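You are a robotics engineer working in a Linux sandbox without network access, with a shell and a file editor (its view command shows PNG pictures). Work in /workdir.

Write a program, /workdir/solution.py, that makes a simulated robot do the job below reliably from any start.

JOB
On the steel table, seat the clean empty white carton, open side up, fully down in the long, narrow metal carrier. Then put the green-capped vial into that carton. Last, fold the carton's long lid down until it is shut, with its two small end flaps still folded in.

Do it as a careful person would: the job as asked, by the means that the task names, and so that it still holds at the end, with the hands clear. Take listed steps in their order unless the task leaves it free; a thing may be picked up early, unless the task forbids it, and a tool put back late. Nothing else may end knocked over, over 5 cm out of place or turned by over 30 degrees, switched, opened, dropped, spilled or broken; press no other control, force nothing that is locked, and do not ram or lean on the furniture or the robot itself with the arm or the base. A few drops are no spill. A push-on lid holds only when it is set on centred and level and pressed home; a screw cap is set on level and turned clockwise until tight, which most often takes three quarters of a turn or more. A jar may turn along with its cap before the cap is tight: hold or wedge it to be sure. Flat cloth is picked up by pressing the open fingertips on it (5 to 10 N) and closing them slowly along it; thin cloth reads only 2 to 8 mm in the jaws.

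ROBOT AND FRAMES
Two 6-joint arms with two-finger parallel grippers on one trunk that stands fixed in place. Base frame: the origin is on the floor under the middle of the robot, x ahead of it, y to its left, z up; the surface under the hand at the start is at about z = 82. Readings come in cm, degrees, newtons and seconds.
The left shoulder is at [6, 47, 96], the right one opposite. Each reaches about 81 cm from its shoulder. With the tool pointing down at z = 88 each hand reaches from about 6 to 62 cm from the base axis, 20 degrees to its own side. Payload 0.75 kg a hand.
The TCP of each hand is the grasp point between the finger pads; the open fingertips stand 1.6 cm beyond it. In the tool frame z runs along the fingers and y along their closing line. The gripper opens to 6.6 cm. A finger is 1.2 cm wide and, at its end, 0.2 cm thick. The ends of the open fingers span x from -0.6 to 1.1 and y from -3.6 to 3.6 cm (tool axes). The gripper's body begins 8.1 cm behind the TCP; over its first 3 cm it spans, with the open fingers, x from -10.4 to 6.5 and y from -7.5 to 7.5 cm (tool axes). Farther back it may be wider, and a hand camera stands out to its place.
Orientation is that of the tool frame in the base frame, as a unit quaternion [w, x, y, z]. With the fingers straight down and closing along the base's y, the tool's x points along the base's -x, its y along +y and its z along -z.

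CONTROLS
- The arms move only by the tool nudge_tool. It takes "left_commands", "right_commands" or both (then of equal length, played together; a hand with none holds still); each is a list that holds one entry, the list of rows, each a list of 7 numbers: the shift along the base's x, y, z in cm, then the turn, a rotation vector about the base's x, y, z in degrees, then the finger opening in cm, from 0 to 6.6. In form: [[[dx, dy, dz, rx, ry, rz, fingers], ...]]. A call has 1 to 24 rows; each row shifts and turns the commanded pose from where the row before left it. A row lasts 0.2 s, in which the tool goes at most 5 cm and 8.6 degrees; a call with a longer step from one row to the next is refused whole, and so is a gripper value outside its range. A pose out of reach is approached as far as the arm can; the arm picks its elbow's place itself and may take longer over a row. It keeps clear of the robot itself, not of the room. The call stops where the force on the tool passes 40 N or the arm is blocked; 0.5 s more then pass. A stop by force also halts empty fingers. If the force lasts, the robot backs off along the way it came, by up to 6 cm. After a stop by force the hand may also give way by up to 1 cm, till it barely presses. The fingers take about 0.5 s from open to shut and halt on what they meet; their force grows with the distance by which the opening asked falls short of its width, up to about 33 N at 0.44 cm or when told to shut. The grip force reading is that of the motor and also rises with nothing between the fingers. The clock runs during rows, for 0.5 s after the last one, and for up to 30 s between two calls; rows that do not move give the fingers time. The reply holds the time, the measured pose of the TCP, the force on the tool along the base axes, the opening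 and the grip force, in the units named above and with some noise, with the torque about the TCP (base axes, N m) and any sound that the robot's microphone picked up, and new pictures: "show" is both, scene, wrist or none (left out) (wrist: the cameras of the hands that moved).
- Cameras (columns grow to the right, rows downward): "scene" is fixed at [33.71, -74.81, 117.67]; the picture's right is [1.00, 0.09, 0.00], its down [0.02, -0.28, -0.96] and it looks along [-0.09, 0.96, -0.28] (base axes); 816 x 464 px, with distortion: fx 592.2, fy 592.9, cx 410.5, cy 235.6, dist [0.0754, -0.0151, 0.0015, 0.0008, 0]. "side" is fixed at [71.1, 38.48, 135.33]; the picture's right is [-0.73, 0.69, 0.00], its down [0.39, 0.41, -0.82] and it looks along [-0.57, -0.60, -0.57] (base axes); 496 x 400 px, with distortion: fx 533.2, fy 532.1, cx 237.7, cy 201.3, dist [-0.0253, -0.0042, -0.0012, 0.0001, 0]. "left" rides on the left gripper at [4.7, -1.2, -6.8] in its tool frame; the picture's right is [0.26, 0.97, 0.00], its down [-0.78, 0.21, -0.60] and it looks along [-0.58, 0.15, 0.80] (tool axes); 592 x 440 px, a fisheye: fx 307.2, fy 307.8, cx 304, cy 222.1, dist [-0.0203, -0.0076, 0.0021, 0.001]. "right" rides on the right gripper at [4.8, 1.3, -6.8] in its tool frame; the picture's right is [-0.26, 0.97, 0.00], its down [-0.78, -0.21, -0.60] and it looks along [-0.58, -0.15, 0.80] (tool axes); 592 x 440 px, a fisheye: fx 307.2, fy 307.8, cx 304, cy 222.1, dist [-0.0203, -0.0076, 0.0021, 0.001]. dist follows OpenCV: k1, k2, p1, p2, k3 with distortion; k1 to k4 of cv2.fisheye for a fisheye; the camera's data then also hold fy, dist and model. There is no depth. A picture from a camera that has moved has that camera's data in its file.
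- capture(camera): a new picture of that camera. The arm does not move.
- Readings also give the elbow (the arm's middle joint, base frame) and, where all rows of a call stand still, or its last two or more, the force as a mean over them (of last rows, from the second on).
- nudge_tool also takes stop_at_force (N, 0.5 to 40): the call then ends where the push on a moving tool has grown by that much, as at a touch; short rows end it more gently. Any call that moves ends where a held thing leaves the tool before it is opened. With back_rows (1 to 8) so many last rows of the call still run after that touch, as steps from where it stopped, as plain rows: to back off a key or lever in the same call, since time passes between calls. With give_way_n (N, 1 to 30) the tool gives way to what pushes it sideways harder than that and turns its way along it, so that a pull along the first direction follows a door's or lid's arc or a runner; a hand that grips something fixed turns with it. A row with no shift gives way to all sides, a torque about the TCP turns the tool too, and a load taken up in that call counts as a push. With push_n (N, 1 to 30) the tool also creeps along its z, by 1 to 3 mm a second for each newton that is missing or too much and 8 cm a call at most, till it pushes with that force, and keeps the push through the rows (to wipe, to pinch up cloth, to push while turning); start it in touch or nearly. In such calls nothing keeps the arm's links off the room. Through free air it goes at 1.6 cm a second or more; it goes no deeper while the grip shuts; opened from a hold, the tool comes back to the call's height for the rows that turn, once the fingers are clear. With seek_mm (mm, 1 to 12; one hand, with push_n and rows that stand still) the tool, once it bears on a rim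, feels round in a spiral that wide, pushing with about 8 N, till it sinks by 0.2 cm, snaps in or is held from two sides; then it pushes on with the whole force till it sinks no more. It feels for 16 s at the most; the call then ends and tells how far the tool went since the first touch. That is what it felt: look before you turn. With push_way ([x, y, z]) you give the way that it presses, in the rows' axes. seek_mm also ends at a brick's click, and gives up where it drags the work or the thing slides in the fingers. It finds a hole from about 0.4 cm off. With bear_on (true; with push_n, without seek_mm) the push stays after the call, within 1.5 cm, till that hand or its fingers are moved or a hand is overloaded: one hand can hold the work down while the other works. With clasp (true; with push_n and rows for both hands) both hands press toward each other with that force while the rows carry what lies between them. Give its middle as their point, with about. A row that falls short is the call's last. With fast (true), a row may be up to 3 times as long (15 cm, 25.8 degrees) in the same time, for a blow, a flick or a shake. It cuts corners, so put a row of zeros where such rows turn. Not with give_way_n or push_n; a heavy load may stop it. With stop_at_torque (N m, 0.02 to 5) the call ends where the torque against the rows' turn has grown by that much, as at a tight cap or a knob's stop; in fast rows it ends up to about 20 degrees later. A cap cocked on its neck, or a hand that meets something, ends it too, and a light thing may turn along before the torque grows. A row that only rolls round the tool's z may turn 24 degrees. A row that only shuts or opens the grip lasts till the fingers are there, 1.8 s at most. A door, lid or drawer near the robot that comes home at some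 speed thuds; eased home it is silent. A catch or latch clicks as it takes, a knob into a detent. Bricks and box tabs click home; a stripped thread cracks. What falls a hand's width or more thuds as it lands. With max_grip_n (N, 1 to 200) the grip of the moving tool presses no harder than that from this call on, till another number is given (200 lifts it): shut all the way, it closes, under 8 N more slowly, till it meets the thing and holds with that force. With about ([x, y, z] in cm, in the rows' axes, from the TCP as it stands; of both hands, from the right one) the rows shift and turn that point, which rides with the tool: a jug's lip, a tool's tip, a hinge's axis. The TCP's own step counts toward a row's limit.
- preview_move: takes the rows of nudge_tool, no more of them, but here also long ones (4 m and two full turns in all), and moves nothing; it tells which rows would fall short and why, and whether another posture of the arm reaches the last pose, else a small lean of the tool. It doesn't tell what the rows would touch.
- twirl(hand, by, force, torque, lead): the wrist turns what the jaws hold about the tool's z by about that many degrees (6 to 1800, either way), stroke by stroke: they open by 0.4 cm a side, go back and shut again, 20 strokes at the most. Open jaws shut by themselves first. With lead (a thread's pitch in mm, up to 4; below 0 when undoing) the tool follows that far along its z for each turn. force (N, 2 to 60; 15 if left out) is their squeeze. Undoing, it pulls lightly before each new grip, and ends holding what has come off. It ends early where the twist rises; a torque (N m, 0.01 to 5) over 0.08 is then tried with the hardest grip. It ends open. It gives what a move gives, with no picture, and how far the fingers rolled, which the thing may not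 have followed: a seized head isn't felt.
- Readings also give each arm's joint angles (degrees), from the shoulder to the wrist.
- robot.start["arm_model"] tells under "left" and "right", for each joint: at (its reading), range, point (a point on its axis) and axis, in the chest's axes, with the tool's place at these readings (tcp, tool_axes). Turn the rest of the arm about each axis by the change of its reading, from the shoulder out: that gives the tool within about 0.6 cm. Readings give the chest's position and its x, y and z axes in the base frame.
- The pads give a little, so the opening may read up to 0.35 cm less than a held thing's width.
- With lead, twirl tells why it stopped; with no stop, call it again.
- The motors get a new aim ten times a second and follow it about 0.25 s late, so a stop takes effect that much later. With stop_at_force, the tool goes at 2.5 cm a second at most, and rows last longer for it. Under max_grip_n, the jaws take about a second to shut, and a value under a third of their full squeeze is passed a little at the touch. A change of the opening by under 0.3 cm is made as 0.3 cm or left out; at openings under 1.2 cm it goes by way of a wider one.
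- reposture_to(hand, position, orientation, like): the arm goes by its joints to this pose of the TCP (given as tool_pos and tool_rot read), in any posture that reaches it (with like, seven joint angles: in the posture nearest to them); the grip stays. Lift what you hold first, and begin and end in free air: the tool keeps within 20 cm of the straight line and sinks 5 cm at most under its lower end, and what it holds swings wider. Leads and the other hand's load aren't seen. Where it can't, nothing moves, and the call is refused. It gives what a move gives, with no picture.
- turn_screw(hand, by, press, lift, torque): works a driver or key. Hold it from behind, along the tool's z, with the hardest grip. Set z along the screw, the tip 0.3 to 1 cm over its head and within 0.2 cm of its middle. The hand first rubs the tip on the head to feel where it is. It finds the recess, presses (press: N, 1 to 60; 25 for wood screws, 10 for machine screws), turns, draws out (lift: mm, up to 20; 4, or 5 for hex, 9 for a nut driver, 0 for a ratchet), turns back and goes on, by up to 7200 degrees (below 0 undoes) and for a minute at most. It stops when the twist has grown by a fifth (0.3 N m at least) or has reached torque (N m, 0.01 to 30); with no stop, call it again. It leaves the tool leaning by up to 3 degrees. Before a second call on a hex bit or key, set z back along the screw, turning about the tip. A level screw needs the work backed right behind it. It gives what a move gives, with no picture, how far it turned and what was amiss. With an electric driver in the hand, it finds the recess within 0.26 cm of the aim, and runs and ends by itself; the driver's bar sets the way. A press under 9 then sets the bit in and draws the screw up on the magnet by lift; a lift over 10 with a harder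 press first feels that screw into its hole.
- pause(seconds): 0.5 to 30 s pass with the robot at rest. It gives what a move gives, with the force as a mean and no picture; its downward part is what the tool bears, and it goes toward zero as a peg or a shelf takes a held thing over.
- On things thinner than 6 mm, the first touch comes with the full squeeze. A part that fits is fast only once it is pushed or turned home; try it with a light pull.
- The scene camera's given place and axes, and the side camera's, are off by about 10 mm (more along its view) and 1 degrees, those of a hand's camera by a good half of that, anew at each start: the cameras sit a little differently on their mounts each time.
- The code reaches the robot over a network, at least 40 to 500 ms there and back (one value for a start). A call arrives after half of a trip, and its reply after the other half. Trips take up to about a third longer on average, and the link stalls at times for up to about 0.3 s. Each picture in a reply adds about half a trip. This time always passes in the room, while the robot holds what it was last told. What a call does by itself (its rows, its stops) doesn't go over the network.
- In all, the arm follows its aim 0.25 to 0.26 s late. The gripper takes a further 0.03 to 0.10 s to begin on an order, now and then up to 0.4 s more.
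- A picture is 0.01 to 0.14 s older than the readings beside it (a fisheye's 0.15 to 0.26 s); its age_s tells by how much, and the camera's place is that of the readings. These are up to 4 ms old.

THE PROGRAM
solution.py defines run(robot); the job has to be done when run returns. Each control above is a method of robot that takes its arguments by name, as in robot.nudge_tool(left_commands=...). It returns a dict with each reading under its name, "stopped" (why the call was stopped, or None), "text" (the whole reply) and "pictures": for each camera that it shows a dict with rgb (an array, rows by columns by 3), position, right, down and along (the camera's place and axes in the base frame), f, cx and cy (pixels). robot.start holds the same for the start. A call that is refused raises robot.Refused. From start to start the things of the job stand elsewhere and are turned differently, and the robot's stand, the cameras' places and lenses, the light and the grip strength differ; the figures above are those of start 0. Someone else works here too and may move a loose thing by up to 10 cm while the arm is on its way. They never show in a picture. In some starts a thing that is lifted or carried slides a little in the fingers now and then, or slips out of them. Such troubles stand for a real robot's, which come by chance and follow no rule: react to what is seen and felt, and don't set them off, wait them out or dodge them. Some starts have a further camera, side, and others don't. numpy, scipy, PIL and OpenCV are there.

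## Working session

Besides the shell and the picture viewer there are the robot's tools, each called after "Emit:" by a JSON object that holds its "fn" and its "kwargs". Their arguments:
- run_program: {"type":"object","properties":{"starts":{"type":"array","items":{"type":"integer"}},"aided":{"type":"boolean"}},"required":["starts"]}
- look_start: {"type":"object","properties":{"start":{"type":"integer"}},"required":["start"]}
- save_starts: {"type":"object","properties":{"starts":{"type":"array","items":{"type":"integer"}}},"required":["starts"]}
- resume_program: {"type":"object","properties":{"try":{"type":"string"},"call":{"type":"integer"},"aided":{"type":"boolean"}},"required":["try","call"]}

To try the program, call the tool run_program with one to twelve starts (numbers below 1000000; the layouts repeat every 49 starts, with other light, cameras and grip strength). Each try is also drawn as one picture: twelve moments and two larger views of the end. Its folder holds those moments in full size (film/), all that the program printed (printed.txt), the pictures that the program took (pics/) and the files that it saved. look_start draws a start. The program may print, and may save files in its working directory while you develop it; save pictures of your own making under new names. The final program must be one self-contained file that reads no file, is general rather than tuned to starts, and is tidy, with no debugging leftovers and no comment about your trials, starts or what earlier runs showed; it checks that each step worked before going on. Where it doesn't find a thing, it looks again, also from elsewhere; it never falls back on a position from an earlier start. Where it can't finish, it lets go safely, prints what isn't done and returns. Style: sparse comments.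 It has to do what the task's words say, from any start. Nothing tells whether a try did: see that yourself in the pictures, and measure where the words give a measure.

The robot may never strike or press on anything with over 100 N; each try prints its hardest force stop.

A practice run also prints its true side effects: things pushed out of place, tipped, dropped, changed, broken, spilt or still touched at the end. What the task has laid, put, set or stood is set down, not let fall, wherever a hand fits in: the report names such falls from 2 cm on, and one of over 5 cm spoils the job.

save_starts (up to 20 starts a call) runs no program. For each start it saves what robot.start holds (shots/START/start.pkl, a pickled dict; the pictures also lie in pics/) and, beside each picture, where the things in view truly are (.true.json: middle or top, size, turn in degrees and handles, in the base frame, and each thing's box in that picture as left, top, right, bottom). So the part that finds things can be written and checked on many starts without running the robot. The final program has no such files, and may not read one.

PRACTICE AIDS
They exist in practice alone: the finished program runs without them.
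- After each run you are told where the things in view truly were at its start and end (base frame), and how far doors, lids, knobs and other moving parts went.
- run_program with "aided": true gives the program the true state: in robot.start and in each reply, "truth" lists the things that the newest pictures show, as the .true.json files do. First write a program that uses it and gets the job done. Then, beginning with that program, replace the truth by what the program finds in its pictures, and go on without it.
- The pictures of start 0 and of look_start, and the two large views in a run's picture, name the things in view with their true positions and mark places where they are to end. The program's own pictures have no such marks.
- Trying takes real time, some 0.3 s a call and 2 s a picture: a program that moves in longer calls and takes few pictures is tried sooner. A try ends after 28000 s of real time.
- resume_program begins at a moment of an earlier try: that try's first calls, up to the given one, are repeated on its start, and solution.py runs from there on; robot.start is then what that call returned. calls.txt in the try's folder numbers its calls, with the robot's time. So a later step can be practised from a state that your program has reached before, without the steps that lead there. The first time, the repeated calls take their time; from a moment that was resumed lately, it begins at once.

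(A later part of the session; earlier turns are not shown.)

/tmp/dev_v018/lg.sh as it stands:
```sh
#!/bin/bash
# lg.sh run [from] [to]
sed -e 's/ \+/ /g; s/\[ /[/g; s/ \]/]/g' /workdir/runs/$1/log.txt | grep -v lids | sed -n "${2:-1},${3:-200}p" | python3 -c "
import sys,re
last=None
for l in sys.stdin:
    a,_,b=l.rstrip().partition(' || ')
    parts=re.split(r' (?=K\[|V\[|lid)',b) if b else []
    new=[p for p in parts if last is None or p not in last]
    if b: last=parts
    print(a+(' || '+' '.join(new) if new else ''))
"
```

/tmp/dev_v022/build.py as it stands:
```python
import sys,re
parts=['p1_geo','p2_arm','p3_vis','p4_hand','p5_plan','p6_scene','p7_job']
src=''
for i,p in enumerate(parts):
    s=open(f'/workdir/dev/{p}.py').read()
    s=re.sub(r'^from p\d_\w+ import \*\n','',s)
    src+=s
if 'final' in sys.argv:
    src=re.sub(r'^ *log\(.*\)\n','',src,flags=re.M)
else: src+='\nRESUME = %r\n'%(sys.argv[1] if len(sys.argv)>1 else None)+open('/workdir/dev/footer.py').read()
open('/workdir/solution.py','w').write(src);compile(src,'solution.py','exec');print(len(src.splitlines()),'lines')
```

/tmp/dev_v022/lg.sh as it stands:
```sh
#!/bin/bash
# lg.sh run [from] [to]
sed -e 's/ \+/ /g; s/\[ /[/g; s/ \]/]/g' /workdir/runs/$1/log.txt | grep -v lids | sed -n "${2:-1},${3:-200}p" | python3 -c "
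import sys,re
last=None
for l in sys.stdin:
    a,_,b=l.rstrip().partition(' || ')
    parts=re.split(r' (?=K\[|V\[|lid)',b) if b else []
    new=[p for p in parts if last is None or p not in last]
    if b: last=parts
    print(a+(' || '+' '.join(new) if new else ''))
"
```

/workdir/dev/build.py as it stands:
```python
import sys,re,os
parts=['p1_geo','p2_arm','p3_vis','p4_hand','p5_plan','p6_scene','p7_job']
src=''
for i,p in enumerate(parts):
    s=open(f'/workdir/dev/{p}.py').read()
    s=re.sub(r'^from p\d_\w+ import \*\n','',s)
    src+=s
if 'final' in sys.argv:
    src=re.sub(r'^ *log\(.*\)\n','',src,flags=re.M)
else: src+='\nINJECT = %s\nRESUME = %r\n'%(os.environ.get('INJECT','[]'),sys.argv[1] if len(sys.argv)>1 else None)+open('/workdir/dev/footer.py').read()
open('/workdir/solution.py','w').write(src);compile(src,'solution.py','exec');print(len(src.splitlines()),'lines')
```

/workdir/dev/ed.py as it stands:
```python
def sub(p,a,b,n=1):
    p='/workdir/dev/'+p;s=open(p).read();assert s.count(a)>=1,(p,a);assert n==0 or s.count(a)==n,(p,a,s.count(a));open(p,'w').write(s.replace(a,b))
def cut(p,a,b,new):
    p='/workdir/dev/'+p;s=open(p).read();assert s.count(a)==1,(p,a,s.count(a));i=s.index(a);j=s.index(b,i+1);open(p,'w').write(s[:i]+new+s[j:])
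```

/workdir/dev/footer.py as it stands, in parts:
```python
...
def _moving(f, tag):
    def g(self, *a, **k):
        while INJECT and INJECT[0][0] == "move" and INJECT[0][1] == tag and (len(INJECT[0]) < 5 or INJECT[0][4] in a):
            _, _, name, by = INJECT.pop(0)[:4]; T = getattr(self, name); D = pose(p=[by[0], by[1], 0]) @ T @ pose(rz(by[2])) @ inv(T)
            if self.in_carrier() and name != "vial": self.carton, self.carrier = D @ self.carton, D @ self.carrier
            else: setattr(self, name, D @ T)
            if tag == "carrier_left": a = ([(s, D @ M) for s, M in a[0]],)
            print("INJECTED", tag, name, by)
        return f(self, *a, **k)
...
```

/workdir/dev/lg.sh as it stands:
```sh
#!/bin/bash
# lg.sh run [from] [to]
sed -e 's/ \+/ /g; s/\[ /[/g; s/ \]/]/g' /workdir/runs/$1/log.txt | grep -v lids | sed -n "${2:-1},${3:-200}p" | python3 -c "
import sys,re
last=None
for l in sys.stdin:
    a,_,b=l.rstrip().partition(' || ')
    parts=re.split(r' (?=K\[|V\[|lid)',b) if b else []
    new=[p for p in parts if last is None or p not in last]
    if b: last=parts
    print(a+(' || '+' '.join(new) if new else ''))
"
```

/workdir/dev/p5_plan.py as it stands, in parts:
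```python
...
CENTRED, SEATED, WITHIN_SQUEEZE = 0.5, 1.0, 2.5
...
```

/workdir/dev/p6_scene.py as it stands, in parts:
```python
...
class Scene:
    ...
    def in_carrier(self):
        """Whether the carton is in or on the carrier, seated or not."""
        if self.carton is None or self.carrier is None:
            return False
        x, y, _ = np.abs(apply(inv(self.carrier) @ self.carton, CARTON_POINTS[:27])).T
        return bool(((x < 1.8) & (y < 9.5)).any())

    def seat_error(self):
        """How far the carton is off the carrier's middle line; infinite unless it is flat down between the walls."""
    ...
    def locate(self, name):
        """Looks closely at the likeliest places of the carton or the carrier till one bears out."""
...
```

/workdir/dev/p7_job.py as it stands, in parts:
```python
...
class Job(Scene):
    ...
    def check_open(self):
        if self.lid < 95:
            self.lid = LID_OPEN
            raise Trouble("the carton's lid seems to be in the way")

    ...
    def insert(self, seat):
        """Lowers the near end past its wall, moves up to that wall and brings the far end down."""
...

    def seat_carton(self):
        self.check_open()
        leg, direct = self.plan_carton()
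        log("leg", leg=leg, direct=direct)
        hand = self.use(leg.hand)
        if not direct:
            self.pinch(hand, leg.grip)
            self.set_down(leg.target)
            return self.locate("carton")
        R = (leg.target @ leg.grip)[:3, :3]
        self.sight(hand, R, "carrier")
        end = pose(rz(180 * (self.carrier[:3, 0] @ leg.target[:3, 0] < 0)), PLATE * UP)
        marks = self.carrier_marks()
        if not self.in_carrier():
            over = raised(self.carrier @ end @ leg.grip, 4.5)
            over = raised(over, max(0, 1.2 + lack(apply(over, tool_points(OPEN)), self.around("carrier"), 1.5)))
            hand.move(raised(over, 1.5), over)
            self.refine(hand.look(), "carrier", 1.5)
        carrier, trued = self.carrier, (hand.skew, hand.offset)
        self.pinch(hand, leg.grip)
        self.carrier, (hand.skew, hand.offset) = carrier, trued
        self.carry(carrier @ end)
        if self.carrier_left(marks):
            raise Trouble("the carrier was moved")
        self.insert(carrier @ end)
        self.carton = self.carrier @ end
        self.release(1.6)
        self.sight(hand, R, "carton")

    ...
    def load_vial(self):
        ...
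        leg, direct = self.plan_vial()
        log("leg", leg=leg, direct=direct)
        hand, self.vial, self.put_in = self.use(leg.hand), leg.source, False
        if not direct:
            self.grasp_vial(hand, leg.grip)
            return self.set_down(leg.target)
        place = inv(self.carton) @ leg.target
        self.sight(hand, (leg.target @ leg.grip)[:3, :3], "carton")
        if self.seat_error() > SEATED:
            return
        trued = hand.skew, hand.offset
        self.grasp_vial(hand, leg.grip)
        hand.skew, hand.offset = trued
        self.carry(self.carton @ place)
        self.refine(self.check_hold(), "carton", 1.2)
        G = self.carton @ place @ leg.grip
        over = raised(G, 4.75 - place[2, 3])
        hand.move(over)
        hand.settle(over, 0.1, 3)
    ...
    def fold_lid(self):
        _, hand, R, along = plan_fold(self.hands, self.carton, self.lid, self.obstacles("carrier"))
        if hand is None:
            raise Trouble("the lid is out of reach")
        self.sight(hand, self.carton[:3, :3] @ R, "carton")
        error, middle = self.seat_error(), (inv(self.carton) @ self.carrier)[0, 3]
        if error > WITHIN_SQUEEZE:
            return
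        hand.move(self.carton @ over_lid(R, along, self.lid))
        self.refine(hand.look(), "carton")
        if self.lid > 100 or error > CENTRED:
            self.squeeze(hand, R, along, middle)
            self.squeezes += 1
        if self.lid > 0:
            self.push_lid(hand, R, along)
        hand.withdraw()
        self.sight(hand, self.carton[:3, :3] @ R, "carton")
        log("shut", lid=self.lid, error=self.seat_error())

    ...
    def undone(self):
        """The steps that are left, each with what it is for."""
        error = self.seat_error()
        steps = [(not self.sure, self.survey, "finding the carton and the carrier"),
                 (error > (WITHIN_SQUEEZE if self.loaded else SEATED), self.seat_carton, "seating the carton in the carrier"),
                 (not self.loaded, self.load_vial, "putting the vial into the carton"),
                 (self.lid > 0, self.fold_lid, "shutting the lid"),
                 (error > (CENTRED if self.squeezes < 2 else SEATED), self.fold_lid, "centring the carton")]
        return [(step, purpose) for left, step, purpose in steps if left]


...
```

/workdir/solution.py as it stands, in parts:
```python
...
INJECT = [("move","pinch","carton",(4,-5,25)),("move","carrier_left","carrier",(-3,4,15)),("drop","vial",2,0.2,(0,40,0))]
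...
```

```bash
cd /workdir/dev; cat > /tmp/e4.py <<'E'
import sys; sys.path.insert(0,'/workdir/dev')
from ed import *
sub('p7_job.py','''    def seat_carton(self):
        self.check_open()
''','''    def unseated(self):
        return self.seat_error() > (WITHIN_SQUEEZE if self.loaded else SEATED)

    def seat_carton(self):
        if self.in_carrier():
            self.locate("carton")
            if not self.unseated():
                return
        self.check_open()
''')
sub('p7_job.py','''        if self.seat_error() > SEATED:
            return
        trued''','''        if self.unseated():
            return
        trued''')
sub('p7_job.py','''        if error > WITHIN_SQUEEZE:
            return
''','''        if self.unseated():
            return
''')
sub('p7_job.py','''        error = self.seat_error()
        steps = [''','''        steps = [''')
sub('p7_job.py','(error > (WITHIN_SQUEEZE if self.loaded else SEATED), self.seat_carton','(self.unseated(), self.seat_carton')
sub('p7_job.py','(error > (CENTRED if self.squeezes','(self.seat_error() > (CENTRED if self.squeezes')
sub('footer.py','''(len(INJECT[0]) < 5 or INJECT[0][4] in a):''','''(len(INJECT[0]) < 5 or eval(INJECT[0][4])):''')
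E
python /tmp/e4.py; cd ..; INJECT='[("drop","carton",2,0.75),("move","grasp_vial","vial",(-4,7,0)),("move","refine","carton",(5,-4,20),"self.load is not None"),("move","squeeze","carton",(-4,3,-15))]' python dev/build.py
```

```text
1897 lines
```

Emit:
{"fn": "run_program", "kwargs": {"starts": [36,37,38,39,40], "aided": true}}

```text
start 36: the program ran to its end; ended at 429 s after 292 calls; force stops 0; side effects: none; picture: runs/028_start36/film.png
truly, at the start (base frame, cm): empty carton middle [34.9, 14.6, 84.0], turned 112.0 degrees; carton carrier top [46.8, 0.5, 82.4], turned -96.0 degrees; green-capped vial middle [38.3, -23.8, 83.7], turned -90.0 degrees; empty carton top [34.9, 14.6, 82.2], turned 112.0 degrees; carton lid middle [33.7, 17.5, 87.6], turned to 130.3 degrees (shut 0.0, open 165.0); rear dust flap middle [30.7, 13.0, 86.1], turned to -0.0 degrees (shut 0.0, open 150.0); carton carrier middle [46.8, 0.5, 83.8], turned -96.0 degrees; front dust flap middle [39.1, 16.3, 86.1], turned to -0.0 degrees (shut 0.0, open 150.0); flip-off cap middle [38.3, -23.8, 85.6], turned -90.0 degrees; front dust flap middle [53.9, 12.0, 87.3], turned to 112.0 degrees (shut 0.0, open 150.0); packed vial middle [55.9, 13.0, 84.1], turned 153.0 degrees; carton lid middle [60.5, 9.5, 87.7], turned to 125.0 degrees (shut 0.0, open 165.0); packed vial middle [58.2, 11.5, 84.1], turned -37.0 degrees; packed vial middle [58.0, 13.2, 84.1], turned 81.0 degrees; tool drawer middle [33.7, -21.8, 70.0], slid to 0.0 (shut 0.0, open 30.0); front dust flap middle [54.9, 46.1, 87.3], turned to 112.0 degrees (shut 0.0, open 150.0)
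truly, at the end (base frame, cm): empty carton middle [42.6, 8.6, 84.4], turned 87.0 degrees; carton carrier top [46.8, 0.5, 82.4], turned -96.0 degrees; green-capped vial middle [38.3, -23.8, 83.7], turned -90.0 degrees; empty carton top [42.5, 6.8, 83.9], turned 87.0 degrees; carton lid middle [42.8, 13.0, 82.6], turned to 121.9 degrees (shut 0.0, open 165.0); flip-off cap middle [38.3, -23.8, 85.6], turned -90.0 degrees; rear dust flap middle [38.2, 10.8, 84.9], turned to 0.0 degrees (shut 0.0, open 150.0); start button middle [50.7, -60.5, 88.2], slid to -0.0 (shut 0.0, open 0.4); sample box lid middle [60.1, 35.0, 86.8], turned to -0.0 degrees (shut 0.0, open 115.0); carton lid middle [61.3, 43.2, 87.7], turned to 125.0 degrees (shut 0.0, open 165.0); lidded sample box middle [60.3, 35.0, 84.3], turned -94.0 degrees; tool drawer middle [33.7, -21.8, 70.0], slid to 0.0 (shut 0.0, open 30.0); front dust flap middle [47.2, 10.4, 84.9], turned to 0.0 degrees (shut 0.0, open 150.0); vial rack middle [61.3, -37.5, 82.9], turned -90.0 degrees; carton drawer middle [33.7, 21.4, 70.0], slid to 0.0 (shut 0.0, open 30.0); stop button middle [50.7, -67.4, 88.2], slid to -0.0 (shut 0.0, open 0.4)
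truly, parts that move: carton lid turns from 0 (shut) to 165 (open) degrees: 130.3 at the start, 130.3 to 131 on the way, 131 at the end; rear dust flap turns from 0 (shut) to 150 (open) degrees: -0 at the start, -0 to -0 on the way, 0 at the end; front dust flap turns from 0 (shut) to 150 (open) degrees: -0 at the start, -0 to -0 on the way, -0 at the end; front dust flap turns from 0 (shut) to 150 (open) degrees: 112 at the start, 112 to 112 on the way, 112 at the end; carton lid turns from 0 (shut) to 165 (open) degrees: 125 at the start, 125 to 125 on the way, 125 at the end; tool drawer slides from 0 (shut) to 300 (open) mm: 0 at the start, 0 to 0 on the way, 0 at the end; front dust flap turns from 0 (shut) to 150 (open) degrees: 112 at the start, 112 to 112 on the way, 112 at the end; kitchen scale tare button slides from 0 (shut) to 2 (open) mm: -0 at the start, -0 to -0 on the way, -0 at the end
STOP 43 the held thing left the tool (injected) [('left', array([ 66.,  23.,  99., -40.,  62., 107.]), array([34.4, 12. , 88.8]))]
Trouble in seating the carton in the carrier: the arm was stopped: the held thing left the tool (injected).
Trouble in seating the carton in the carrier: the carton's lid seems to be in the way.
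Trouble in seating the carton in the carrier: the carton is no longer where it was.
Trouble in seating the carton in the carrier: the carton is no longer where it was.
Trouble in seating the carton in the carrier: the carton is no longer where it was.
Trouble in seating the carton in the carrier: the carton is no longer where it was.
Trouble in finding the carton and the carrier: the carton isn't found.
Trouble in seating the carton in the carrier: the carton's lid seems to be in the way.
Trouble in seating the carton in the carrier: the carton's lid seems to be in the way.
Trouble in seating the carton in the carrier: the carton's lid seems to be in the way.
Not done: seating the carton in the carrier, putting the vial into the carton, centring the carton.
final rel [-7.62 -5.02  0.35] lid 131.0 vial tilt 0

start 37: the program ran to its end; ended at 806 s after 615 calls; force stops 0; side effects: none; picture: runs/028_start37/film.png
truly, at the start (base frame, cm): empty carton middle [31.8, 6.4, 84.0], turned -41.0 degrees; carton carrier top [43.3, -7.1, 82.4], turned 71.0 degrees; green-capped vial middle [30.7, -23.8, 83.7], turned -90.0 degrees; empty carton top [31.8, 6.4, 82.2], turned -41.0 degrees; carton lid middle [34.1, 4.3, 87.6], turned to 130.3 degrees (shut 0.0, open 165.0); rear dust flap middle [34.8, 9.7, 86.1], turned to -0.0 degrees (shut 0.0, open 150.0); front dust flap middle [28.9, 3.0, 86.1], turned to -0.0 degrees (shut 0.0, open 150.0); front dust flap middle [46.3, 12.0, 87.3], turned to 112.0 degrees (shut 0.0, open 150.0); flip-off cap middle [30.7, -23.8, 85.6], turned -90.0 degrees; carton carrier middle [43.3, -7.1, 83.8], turned 71.0 degrees; packed vial middle [48.3, 13.0, 84.1], turned 153.0 degrees; packed vial middle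 [48.5, 11.3, 84.1], turned -75.0 degrees; carton lid middle [52.9, 9.5, 87.7], turned to 125.0 degrees (shut 0.0, open 165.0); packed vial middle [50.4, 13.2, 84.1], turned 81.0 degrees; packed vial middle [50.6, 11.5, 84.1], turned -37.0 degrees; packed vial middle [52.6, 13.3, 84.1], turned 39.0 degrees
truly, at the end (base frame, cm): empty carton middle [43.1, -6.9, 84.4], turned -116.0 degrees; carton carrier top [43.0, -7.0, 82.4], turned 71.0 degrees; green-capped vial middle [43.1, -6.8, 84.3], turned -92.0 degrees; empty carton top [43.1, -6.9, 82.6], turned -116.0 degrees; carton lid middle [41.7, -9.8, 87.9], turned to 136.5 degrees (shut 0.0, open 165.0); front dust flap middle [47.3, 46.1, 87.3], turned to 112.0 degrees (shut 0.0, open 150.0); sample box lid middle [52.5, 35.0, 86.8], turned to -0.0 degrees (shut 0.0, open 115.0); carton lid middle [53.7, 43.2, 87.7], turned to 125.0 degrees (shut 0.0, open 165.0); lidded sample box middle [52.7, 35.0, 84.3], turned -94.0 degrees; oil-stained carton middle [53.7, 46.2, 84.0], turned -90.0 degrees; vial rack middle [53.7, -37.5, 82.9], turned -90.0 degrees; front dust flap middle [46.3, 12.0, 87.3], turned to 112.0 degrees (shut 0.0, open 150.0); reject tray middle [53.7, -48.5, 84.2], turned -93.0 degrees; start button middle [50.7, -60.5, 88.2], slid to -0.0 (shut 0.0, open 0.4); capless vial middle [54.7, -49.8, 84.1], turned -40.0 degrees; rear dust flap middle [60.3, 46.1, 87.3], turned to 118.0 degrees (shut 0.0, open 150.0)
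truly, parts that move: carton lid turns from 0 (shut) to 165 (open) degrees: 130.3 at the start, 130.3 to 130.3 on the way, 130.3 at the end; rear dust flap turns from 0 (shut) to 150 (open) degrees: -0 at the start, -0 to 118 on the way, 118 at the end; front dust flap turns from 0 (shut) to 150 (open) degrees: -0 at the start, -0 to -0 on the way, -0 at the end; front dust flap turns from 0 (shut) to 150 (open) degrees: 112 at the start, 112 to 112 on the way, 112 at the end; carton lid turns from 0 (shut) to 165 (open) degrees: 125 at the start, 125 to 128.4 on the way, 128.4 at the end; front dust flap turns from 0 (shut) to 150 (open) degrees: 112 at the start, 112 to 112 on the way, 112 at the end; sample box lid turns from 0 (shut) to 115 (open) degrees: -0 at the start, -0 to -0 on the way, -0 at the end; carton lid turns from 0 (shut) to 165 (open) degrees: 125 at the start, 125 to 125 on the way, 125 at the end
STOP 43 the held thing left the tool (injected) [('right', array([66., 42., 61., -3., 66., 24.]), array([30.1,  5.6, 88.8]))]
Trouble in seating the carton in the carrier: the arm was stopped: the held thing left the tool (injected).
INJECTED grasp_vial vial (-4, 7, 0)
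Trouble in putting the vial into the carton: the vial is no longer where it was.
INJECTED refine carton (5, -4, 20)
Trouble in putting the vial into the carton: the carton is no longer where it was.
INJECTED squeeze carton (-4, 3, -15)
Trouble in shutting the lid: the carton is no longer where it was.
Trouble in shutting the lid: the carton is no longer where it was.
Trouble in seating the carton in the carrier: the carton isn't found.
Trouble in seating the carton in the carrier: the carrier is no longer where it was.
Trouble in seating the carton in the carrier: the carrier is no longer where it was.
Trouble in seating the carton in the carrier: the carrier is no longer where it was.
Not done: finding the carton and the carrier, seating the carton in the carrier, shutting the lid, centring the carton.
final rel [ 0.13 -0.06  0.35] lid 136.5 vial tilt 0

start 38: the program ran to its end; ended at 397 s after 293 calls; force stops 0; side effects: none; picture: runs/028_start38/film.png
truly, at the start (base frame, cm): empty carton middle [38.4, 16.1, 84.0], turned -142.0 degrees; carton carrier top [42.2, -2.1, 82.4], turned 98.0 degrees; green-capped vial middle [36.6, -23.8, 83.7], turned -90.0 degrees; empty carton top [38.4, 16.1, 82.2], turned -142.0 degrees; carton lid middle [36.0, 14.2, 87.6], turned to 130.3 degrees (shut 0.0, open 165.0); front dust flap middle [35.6, 19.6, 86.1], turned to -0.0 degrees (shut 0.0, open 150.0); rear dust flap middle [41.1, 12.5, 86.1], turned to -0.0 degrees (shut 0.0, open 150.0); carton carrier middle [42.2, -2.1, 83.8], turned 98.0 degrees; flip-off cap middle [36.6, -23.8, 85.6], turned -90.0 degrees; front dust flap middle [52.2, 12.0, 87.3], turned to 112.0 degrees (shut 0.0, open 150.0); packed vial middle [54.2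, 13.0, 84.1], turned 153.0 degrees; packed vial middle [54.4, 11.3, 84.1], turned -75.0 degrees; packed vial middle [56.3, 13.2, 84.1], turned 81.0 degrees; carton lid middle [58.8, 9.5, 87.7], turned to 125.0 degrees (shut 0.0, open 165.0); packed vial middle [56.5, 11.5, 84.1], turned -37.0 degrees; packed vial middle [58.5, 13.3, 84.1], turned 39.0 degrees
truly, at the end (base frame, cm): empty carton middle [42.0, -2.2, 84.4], turned -84.0 degrees; carton carrier top [42.2, -2.1, 82.4], turned 98.0 degrees; green-capped vial middle [41.7, -1.7, 84.3], turned -40.0 degrees; empty carton top [42.0, -2.2, 82.6], turned -84.0 degrees; carton lid middle [42.0, -2.2, 86.6], turned to -0.0 degrees (shut 0.0, open 165.0); front dust flap middle [53.2, 46.1, 87.3], turned to 112.0 degrees (shut 0.0, open 150.0); sample box lid middle [58.4, 35.0, 86.8], turned to -0.0 degrees (shut 0.0, open 115.0); carton lid middle [59.6, 43.2, 87.7], turned to 125.0 degrees (shut 0.0, open 165.0); kitchen scale tare button middle [37.4, 69.5, 87.9], slid to -0.0 (shut 0.0, open 0.2); lidded sample box middle [58.6, 35.0, 84.3], turned -94.0 degrees; vial rack middle [59.6, -37.5, 82.9], turned -90.0 degrees; oil-stained carton middle [59.6, 46.2, 84.0], turned -90.0 degrees; reject tray middle [59.6, -48.5, 84.2], turned -93.0 degrees; front dust flap middle [52.2, 12.0, 87.3], turned to 112.0 degrees (shut 0.0, open 150.0); carton drawer middle [33.7, 21.4, 70.0], slid to 0.0 (shut 0.0, open 30.0); tool drawer middle [33.7, -21.8, 70.0], slid to 0.0 (shut 0.0, open 30.0)
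truly, parts that move: carton lid turns from 0 (shut) to 165 (open) degrees: 130.3 at the start, 130.3 to 130.3 on the way, 130.3 at the end; front dust flap turns from 0 (shut) to 150 (open) degrees: -0 at the start, -0 to -0 on the way, -0 at the end; rear dust flap turns from 0 (shut) to 150 (open) degrees: -0 at the start, -0 to -0 on the way, -0 at the end; front dust flap turns from 0 (shut) to 150 (open) degrees: 112 at the start, 112 to 112 on the way, 112 at the end; carton lid turns from 0 (shut) to 165 (open) degrees: 125 at the start, 125 to 125 on the way, 125 at the end; front dust flap turns from 0 (shut) to 150 (open) degrees: 112 at the start, 112 to 112 on the way, 112 at the end; sample box lid turns from 0 (shut) to 115 (open) degrees: -0 at the start, -0 to -0 on the way, -0 at the end; carton lid turns from 0 (shut) to 165 (open) degrees: 125 at the start, 125 to 125 on the way, 125 at the end
STOP 47 the held thing left the tool (injected) [('left', array([ 37.,   8., 119.,  19.,  26., -30.]), array([39.4, 18.6, 89.8]))]
Trouble in seating the carton in the carrier: the arm was stopped: the held thing left the tool (injected).
INJECTED grasp_vial vial (-4, 7, 0)
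Trouble in putting the vial into the carton: the vial is no longer where it was.
INJECTED refine carton (5, -4, 20)
Trouble in putting the vial into the carton: the carton is no longer where it was.
INJECTED squeeze carton (-4, 3, -15)
Trouble in shutting the lid: the carton is no longer where it was.
The carton is seated, holds the vial and is shut.
final rel [-0.07  0.21  0.35] lid -0.0 vial tilt 0

start 39: the program ran to its end; ended at 465 s after 314 calls; force stops 0; side effects: none; picture: runs/028_start39/film.png
truly, at the start (base frame, cm): empty carton middle [37.2, 5.7, 84.0], turned -125.0 degrees; carton carrier top [30.5, -9.0, 82.4], turned 102.0 degrees; green-capped vial middle [24.9, -18.8, 83.7], turned -90.0 degrees; empty carton top [37.2, 5.7, 82.2], turned -125.0 degrees; carton lid middle [35.4, 3.2, 87.6], turned to 130.3 degrees (shut 0.0, open 165.0); front dust flap middle [40.5, 17.0, 87.3], turned to 112.0 degrees (shut 0.0, open 150.0); flip-off cap middle [24.9, -18.8, 85.6], turned -90.0 degrees; front dust flap middle [33.5, 8.3, 86.1], turned to -0.0 degrees (shut 0.0, open 150.0); carton carrier middle [30.5, -9.0, 83.8], turned 102.0 degrees; carton lid middle [47.1, 14.5, 87.7], turned to 125.0 degrees (shut 0.0, open 165.0); packed vial middle [42.5, 18.0, 84.1], turned 153.0 degrees; packed vial middle [42.7, 16.3, 84.1], turned -75.0 degrees; packed vial middle [44.6, 18.2, 84.1], turned 81.0 degrees; packed vial middle [44.8, 16.5, 84.1], turned -37.0 degrees; rear dust flap middle [40.8, 3.1, 86.1], turned to -0.0 degrees (shut 0.0, open 150.0); packed vial middle [46.8, 18.3, 84.1], turned 39.0 degrees
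truly, at the end (base frame, cm): empty carton middle [27.1, 3.0, 84.3], turned -161.0 degrees; carton carrier top [30.5, -9.0, 82.4], turned 102.0 degrees; green-capped vial middle [24.9, -18.8, 83.7], turned -90.0 degrees; empty carton top [28.8, 3.6, 83.9], turned -161.0 degrees; carton lid middle [23.0, 1.6, 82.6], turned to 120.9 degrees (shut 0.0, open 165.0); front dust flap middle [41.5, 51.1, 87.3], turned to 112.0 degrees (shut 0.0, open 150.0); sample box lid middle [46.7, 40.0, 86.8], turned to -0.0 degrees (shut 0.0, open 115.0); flip-off cap middle [24.9, -18.8, 85.6], turned -90.0 degrees; carton lid middle [47.9, 48.2, 87.7], turned to 125.0 degrees (shut 0.0, open 165.0); lidded sample box middle [46.9, 40.0, 84.3], turned -94.0 degrees; reject tray middle [47.9, -43.5, 84.2], turned -93.0 degrees; front dust flap middle [40.5, 17.0, 87.3], turned to 112.0 degrees (shut 0.0, open 150.0); capless vial middle [48.9, -44.8, 84.1], turned -40.0 degrees; vial rack middle [47.9, -32.5, 82.9], turned -90.0 degrees; capless vial middle [50.9, -41.8, 84.1], turned -90.0 degrees; oil-stained carton middle [47.9, 51.2, 84.0], turned -90.0 degrees
truly, parts that move: carton lid turns from 0 (shut) to 165 (open) degrees: 130.3 at the start, 130.3 to 130.3 on the way, 130.3 at the end; front dust flap turns from 0 (shut) to 150 (open) degrees: 112 at the start, 112 to 112 on the way, 112 at the end; front dust flap turns from 0 (shut) to 150 (open) degrees: -0 at the start, -0 to -0 on the way, -0 at the end; carton lid turns from 0 (shut) to 165 (open) degrees: 125 at the start, 125 to 125 on the way, 125 at the end; rear dust flap turns from 0 (shut) to 150 (open) degrees: -0 at the start, -0 to 118 on the way, 0 at the end; front dust flap turns from 0 (shut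) to 150 (open) degrees: 112 at the start, 112 to 112 on the way, 112 at the end; sample box lid turns from 0 (shut) to 115 (open) degrees: -0 at the start, -0 to -0 on the way, -0 at the end; carton lid turns from 0 (shut) to 165 (open) degrees: 125 at the start, 125 to 125 on the way, 125 at the end
STOP 34 the held thing left the tool (injected) [('left', array([52., 30., 81., -2., 62., 17.]), array([37.4,  7.1, 88.7]))]
Trouble in seating the carton in the carrier: the arm was stopped: the held thing left the tool (injected).
Trouble in seating the carton in the carrier: the carton is no longer where it was.
Trouble in seating the carton in the carrier: the carton isn't in the hand.
Trouble in seating the carton in the carrier: the carton's lid seems to be in the way.
Trouble in seating the carton in the carrier: the carton is no longer where it was.
Trouble in seating the carton in the carrier: the carton's lid seems to be in the way.
Trouble in seating the carton in the carrier: the carton's lid seems to be in the way.
Trouble in seating the carton in the carrier: the carton's lid seems to be in the way.
Trouble in seating the carton in the carrier: the carton's lid seems to be in the way.
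Trouble in seating the carton in the carrier: the carton's lid seems to be in the way.
Not done: finding the carton and the carrier, seating the carton in the carrier, putting the vial into the carton, shutting the lid, centring the carton.
final rel [12.44  0.83  0.25] lid 130.4 vial tilt 0

start 40: the program ran to its end; ended at 487 s after 317 calls; force stops 0; side effects: none; picture: runs/028_start40/film.png
truly, at the start (base frame, cm): empty carton middle [34.3, 11.6, 84.0], turned 0.0 degrees; carton carrier top [48.5, 8.2, 82.4], turned -8.0 degrees; green-capped vial middle [37.9, -18.8, 83.7], turned -90.0 degrees; empty carton top [34.3, 11.6, 82.2], turned 0.0 degrees; carton lid middle [37.4, 11.6, 87.6], turned to 130.3 degrees (shut 0.0, open 165.0); front dust flap middle [34.4, 7.1, 86.1], turned to -0.0 degrees (shut 0.0, open 150.0); flip-off cap middle [37.9, -18.8, 85.6], turned -90.0 degrees; rear dust flap middle [34.3, 16.1, 86.1], turned to -0.0 degrees (shut 0.0, open 150.0); front dust flap middle [53.5, 17.0, 87.3], turned to 112.0 degrees (shut 0.0, open 150.0); carton carrier middle [48.5, 8.2, 83.8], turned -8.0 degrees; packed vial middle [55.5, 18.0, 84.1], turned 153.0 degrees; sample box lid middle [59.7, 40.0, 86.8], turned to -0.0 degrees (shut 0.0, open 115.0); packed vial middle [55.7, 16.3, 84.1], turned -75.0 degrees; packed vial middle [57.6, 18.2, 84.1], turned 81.0 degrees; carton lid middle [60.1, 14.5, 87.7], turned to 125.0 degrees (shut 0.0, open 165.0); packed vial middle [57.8, 16.5, 84.1], turned -37.0 degrees
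truly, at the end (base frame, cm): empty carton middle [48.6, 8.4, 84.4], turned -10.0 degrees; carton carrier top [48.5, 8.4, 82.4], turned -8.0 degrees; green-capped vial middle [47.8, 8.4, 84.3], turned -28.0 degrees; empty carton top [48.6, 8.4, 82.6], turned -10.0 degrees; carton lid middle [48.6, 8.4, 86.6], turned to -0.0 degrees (shut 0.0, open 165.0); start button middle [50.7, -55.5, 88.2], slid to -0.0 (shut 0.0, open 0.4); sample box lid middle [59.7, 40.0, 86.8], turned to -0.0 degrees (shut 0.0, open 115.0); stop button middle [50.7, -62.4, 88.2], slid to -0.0 (shut 0.0, open 0.4); front dust flap middle [53.5, 17.0, 87.3], turned to 112.0 degrees (shut 0.0, open 150.0); rear dust flap middle [49.4, 12.9, 86.5], turned to -0.0 degrees (shut 0.0, open 150.0); carton drawer middle [33.7, 26.4, 70.0], slid to 0.0 (shut 0.0, open 30.0); lidded sample box middle [59.9, 40.0, 84.3], turned -94.0 degrees; power switch middle [58.7, -55.5, 88.8], turned to 90.0 degrees (shut 0.0, open 90.0); reject tray middle [60.9, -43.5, 84.2], turned -93.0 degrees; packed vial middle [55.5, 18.0, 84.1], turned 153.0 degrees; flip-off cap middle [47.8, 8.4, 86.2], turned -28.0 degrees
truly, parts that move: carton lid turns from 0 (shut) to 165 (open) degrees: 130.3 at the start, 130.3 to 130.3 on the way, 130.3 at the end; front dust flap turns from 0 (shut) to 150 (open) degrees: -0 at the start, -0 to -0 on the way, -0 at the end; rear dust flap turns from 0 (shut) to 150 (open) degrees: -0 at the start, -0 to -0 on the way, -0 at the end; front dust flap turns from 0 (shut) to 150 (open) degrees: 112 at the start, 112 to 112 on the way, 112 at the end; sample box lid turns from 0 (shut) to 115 (open) degrees: -0 at the start, -0 to -0 on the way, -0 at the end; carton lid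 turns from 0 (shut) to 165 (open) degrees: 125 at the start, 125 to 125 on the way, 125 at the end; tool drawer slides from 0 (shut) to 300 (open) mm: 0 at the start, 0 to 0 on the way, 0 at the end; carton drawer slides from 0 (shut) to 300 (open) mm: 0 at the start, 0 to 0 on the way, 0 at the end
STOP 43 the held thing left the tool (injected) [('left', array([ 50.,  17., 102.,   7.,  53., -49.]), array([32.5, 12.5, 88.6]))]
Trouble in seating the carton in the carrier: the arm was stopped: the held thing left the tool (injected).
INJECTED grasp_vial vial (-4, 7, 0)
Trouble in putting the vial into the carton: the vial is no longer where it was.
INJECTED refine carton (5, -4, 20)
Trouble in putting the vial into the carton: the carton is no longer where it was.
INJECTED squeeze carton (-4, 3, -15)
Trouble in shutting the lid: the carton is no longer where it was.
The carton is seated, holds the vial and is shut.
final rel [0.1  0.01 0.35] lid -0.0 vial tilt 0
```

```bash
cd /workdir; bash dev/lg.sh 028_start37 1 400 | sed -n '/INJECTED refine/,$p' | grep -v mark | cut -c1-150 | head -90
```

```text
INJECTED refine carton (5, -4, 20)
#150 refine C [49.5 -11.6 82.4] y-94 t0.1 score=0.19
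Trouble in putting the vial into the carton: the carton is no longer where it was.
#152 holding gap 1.40 || V[43.5 -8. 92.1] t2
#155 holding gap 1.40 || C[43. -7.6 82.4] y-110 t0 rel[-0.57 -0.2 0.35] -1 V[30.9 -23.6 89.7] t1 lid140.0
#161 STEP survey
#166 seated [47.3 -10.9 83.3] y87 t7.1 rel=[-0.65 -0.96 1.7] s=[0.17 0.25 0.34 3.14] lid=135 || V[30.9 -23.4 83.7] t0
#166 recognise K [46.2 -10.5 81.2] y82 t9.9 score=0.22
#176 recognise K [42.7 -9.3 82.] y65 t4.1 score=0.61
#179 seated [43. -8.2 82.6] y65 t2.4 rel=[0.07 -7.84 19.93] s=[0.6 0.24 0.12 0.47] lid=135
#179 recognise K [43. -8.2 82.6] y65 t2.1 score=0.61
#179 recognise C [50. -18.3 85.3] y81 t6.7 score=0.47 lid=0
#184 recognise C [51.5 -25. 83.2] y-2 t2.8 score=0.55 lid=145
#194 seated [42.5 -9.2 82.1] y60 t2.8 rel=[0.5 -0.29 4.9] s=[0.4 0.75 0.08 0.74] lid=135
#194 recognise K [43.1 -8.5 81.9] y65 t1.9 score=0.62
#194 recognise C [42.7 -9.2 82.5] y-114 t1.3 score=0.73 lid=140
#194 STEP load_vial
#199 vial cap=[30.7 -23.96 85.42]
#199 leg right c0.1 t5 direct=True
#199 sight cost=0.0 strain=0.0
#204 seated [43.2 -7.9 82.] y65 t0.9 rel=[-0.61 -0.21 -0.45] s=[0.81 0.82 0.01 0.07] lid=140
#210 vial cap=[31.01 -23.98 84.99]
#213 vial cap=[30.88 -24.11 86.02]
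#220 holding gap 1.44 || V[43.3 -7.8 92.7] t1
#220 refine C [43.1 -8.4 82.4] y-114 t0.4 score=0.83
#225 lowered gap 1.44 err=[-0.09 -0.02 -0.02] || V[43. -7.5 84.7] t0
#229 sight cost=0.0 strain=0.0 || V[43. -7.5 84.3] t0
#232 seated [43.3 -7.9 82.] y65 t0.1 rel=[-0.6 -0.19 -0.51] s=[0.82 0.84 0.01 0.1] lid=140
#232 inside at=[0.02 -0.14 3.71]
#232 STEP fold_lid
#232 sight cost=0.0 strain=0.11
#237 seated [42.9 -9.1 82.] y65 t1.1 rel=[-0.48 -0.05 -0.64] s=[0.63 0.76 0.04 0.6] lid=140
#240 refine C [43.4 -8.9 82.2] y-115 t0.8 score=0.86
INJECTED squeeze carton (-4, 3, -15)
#243 refine C [40. -6.5 82.3] y-128 t0.3 score=0.2 || C[43.1 -6.9 82.4] y-116 t0 rel[0.13 -0.06 0.35] -7 V[43.1 -6.8 84.3] t0 lid140.7
Trouble in shutting the lid: the carton is no longer where it was.
#245 STEP survey
#250 seated [42.3 -9.7 82.1] y61 t4.7 rel=[0.41 -0.02 -3.5] s=[0.48 0.79 0.14 0.7] lid=140 || lid136.5
#250 recognise K [41.7 -9.5 83.3] y60 t3.1 score=0.38
#253 seated [46.7 -10.9 82.1] y72 t3.8 rel=[0.76 4.4 -14.26] s=[0.15 0.77 0.01 0.05] lid=140
#253 recognise K [43. -8.7 82.] y65 t0.3 score=0.46
#263 seated [48.3 -9. 82.2] y80 t5.3 rel=[-0.88 4.69 -22.49] s=[0.14 0.53 0.18 1.95] lid=140
#263 recognise K [42.9 -8.7 80.1] y66 t6.2 score=0.53
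#276 recognise K [66.5 12.2 82.2] y-82 t5.2 score=0.41
#284 seated [49.1 -8.7 82.] y86 t3.8 rel=[-0.24 5.51 -29.28] s=[0.16 0.74 0.63 4.52] lid=135
#284 recognise K [43. -7.8 81.6] y70 t2.6 score=0.35
#319 seated [43. -6. 82.1] y83 t1.9 rel=[-0.8 3.44 -25.] s=[0.18 0.48 0.36 2.47] lid=140
#319 recognise K [43. -8.4 82.5] y66 t9.1 score=0.46
#324 recognise C [42.7 -8.9 82.5] y-121 t4.0 score=0.73 lid=140
#327 seated [43.1 -7.7 83.] y-114 t3.2 rel=[0.14 0.35 -7.01] s=[0.56 0.64 0.19 2.44] lid=135
#330 seated [42.7 -8.2 80.7] y-114 t2.8 rel=[-0.16 0.08 -7.3] s=[0.51 0.85 0.03 0.18] lid=135
#330 STEP fold_lid
#330 sight cost=0.0 strain=0.14
#335 seated [42.7 -9.1 81.9] y-115 t1.5 rel=[-0.14 0.07 -7.37] s=[0.5 0.71 0.13 1.71] lid=135
#335 recognise K [42.3 -9. 80.4] y-115 t7.7 score=0.51
Trouble in shutting the lid: the carton is no longer where it was.
#335 STEP survey
#338 seated [42.9 -8.8 82.] y-114 t0.5 rel=[-0.07 0.1 -7.07] s=[0.55 0.72 0.07 0.17] lid=135
#343 seated [43.6 -7.3 82.] y-115 t2.3 rel=[-0.17 -0. -5.3] s=[0.46 0.8 0.04 0.35] lid=135
#343 recognise K [43.6 -7.7 81.7] y-114 t3.8 score=0.46
#346 seated [43.5 -7.7 82.1] y-114 t1.8 rel=[-0.15 0.02 -6.91] s=[0.43 0.81 0.14 0.84] lid=140
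#346 recognise K [43.3 -7.9 82.7] y-113 t1.8 score=0.46
#356 seated [43. -8.7 82.] y-119 t1.7 rel=[-1.51 -0.15 -1.71] s=[0.31 0.83 0.07 0.87] lid=135
#356 recognise K [43.4 -7.2 83.3] y-120 t2.7 score=0.53
#359 seated [43.4 -7.7 82.1] y-114 t1.5 rel=[-0.24 -0.01 -6.58] s=[0.47 0.81 0.07 1.08] lid=140
#359 recognise K [43.6 -7.6 81.8] y-114 t2.9 score=0.48
#364 recognise C [61.7 -25.2 84.4] y177 t2.8 score=0.44 lid=115
#385 seated [44. -6.3 81.9] y-114 t2.2 rel=[1.07 -0.05 -6.17] s=[0.43 0.76 0.04 0.17] lid=140
#385 recognise K [43.2 -7.7 82.] y-114 t3.8 score=0.42
#388 seated [43.4 -7.6 81.9] y-113 t1.2 rel=[-0.36 0. -7.02] s=[0.43 0.79 0.12 2.07] lid=135
#388 recognise K [43.7 -7.6 81.7] y-115 t2.9 score=0.44
#401 seated [42.5 -8.6 82.9] y-112 t1.0 rel=[-1.3 -0.08 -0.94] s=[0.25 0.79 0.02 0.16] lid=130
#401 recognise K [42.9 -8. 82.1] y-108 t6.2 score=0.5
#404 seated [43.1 -8.7 82.9] y-115 t0.9 rel=[-1.21 -0.72 2.31] s=[0.31 0.77 0.03 0.19] lid=130
#404 recognise K [42.7 -7.9 81.4] y-106 t8.4 score=0.56
#404 recognise C [44. -5.7 84.] y-113 t7.9 score=0.78 lid=130
#404 STEP seat_carton
#407 seated [44.4 -5.5 82.7] y-107 t8.9 rel=[0.03 0.15 -5.61] s=[0.4 0.75 0.06 0.39] lid=130
#407 recognise K [44.4 -6.9 79.6] y-107 t3.9 score=0.51
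#410 seated [44.4 -6. 82.3] y-105 t6.1 rel=[0.24 0.41 -6.22] s=[0.46 0.75 0.03 0.48] lid=140
#410 recognise K [44.3 -7. 79.5] y-108 t4.5 score=0.52
#420 seated [44.4 -5.5 82.1] y-103 t6.8 rel=[1.37 0.3 -8.09] s=[0.32 0.54 0.09 0.79] lid=130
#420 recognise K [44.4 -6.8 80.2] y-108 t1.3 score=0.46
#423 seated [44.5 -5.8 82.3] y-106 t7.2 rel=[0.38 0.47 -7.04] s=[0.47 0.74 0.32 0.94] lid=130
#423 recognise K [44.3 -7. 79.7] y-109 t4.1 score=0.5
#431 recognise C [61.8 -22.9 84.3] y178 t3.6 score=0.44 lid=115
#444 recognise C [66.7 12.8 81.1] y98 t3.2 score=0.27 lid=130
#457 seated [45.3 -3.2 82.4] y-104 t1.7 rel=[4.1 -0.69 -16.82] s=[0.13 0.77 0.03 0.15] lid=135
#457 recognise K [43.1 -7.9 82.7] y-111 t4.9 score=0.45
#460 seated [43.7 -6.8 82.5] y-110 t3.2 rel=[0.81 0.08 -11.09] s=[0.37 0.77 0.45 2.21] lid=140
```

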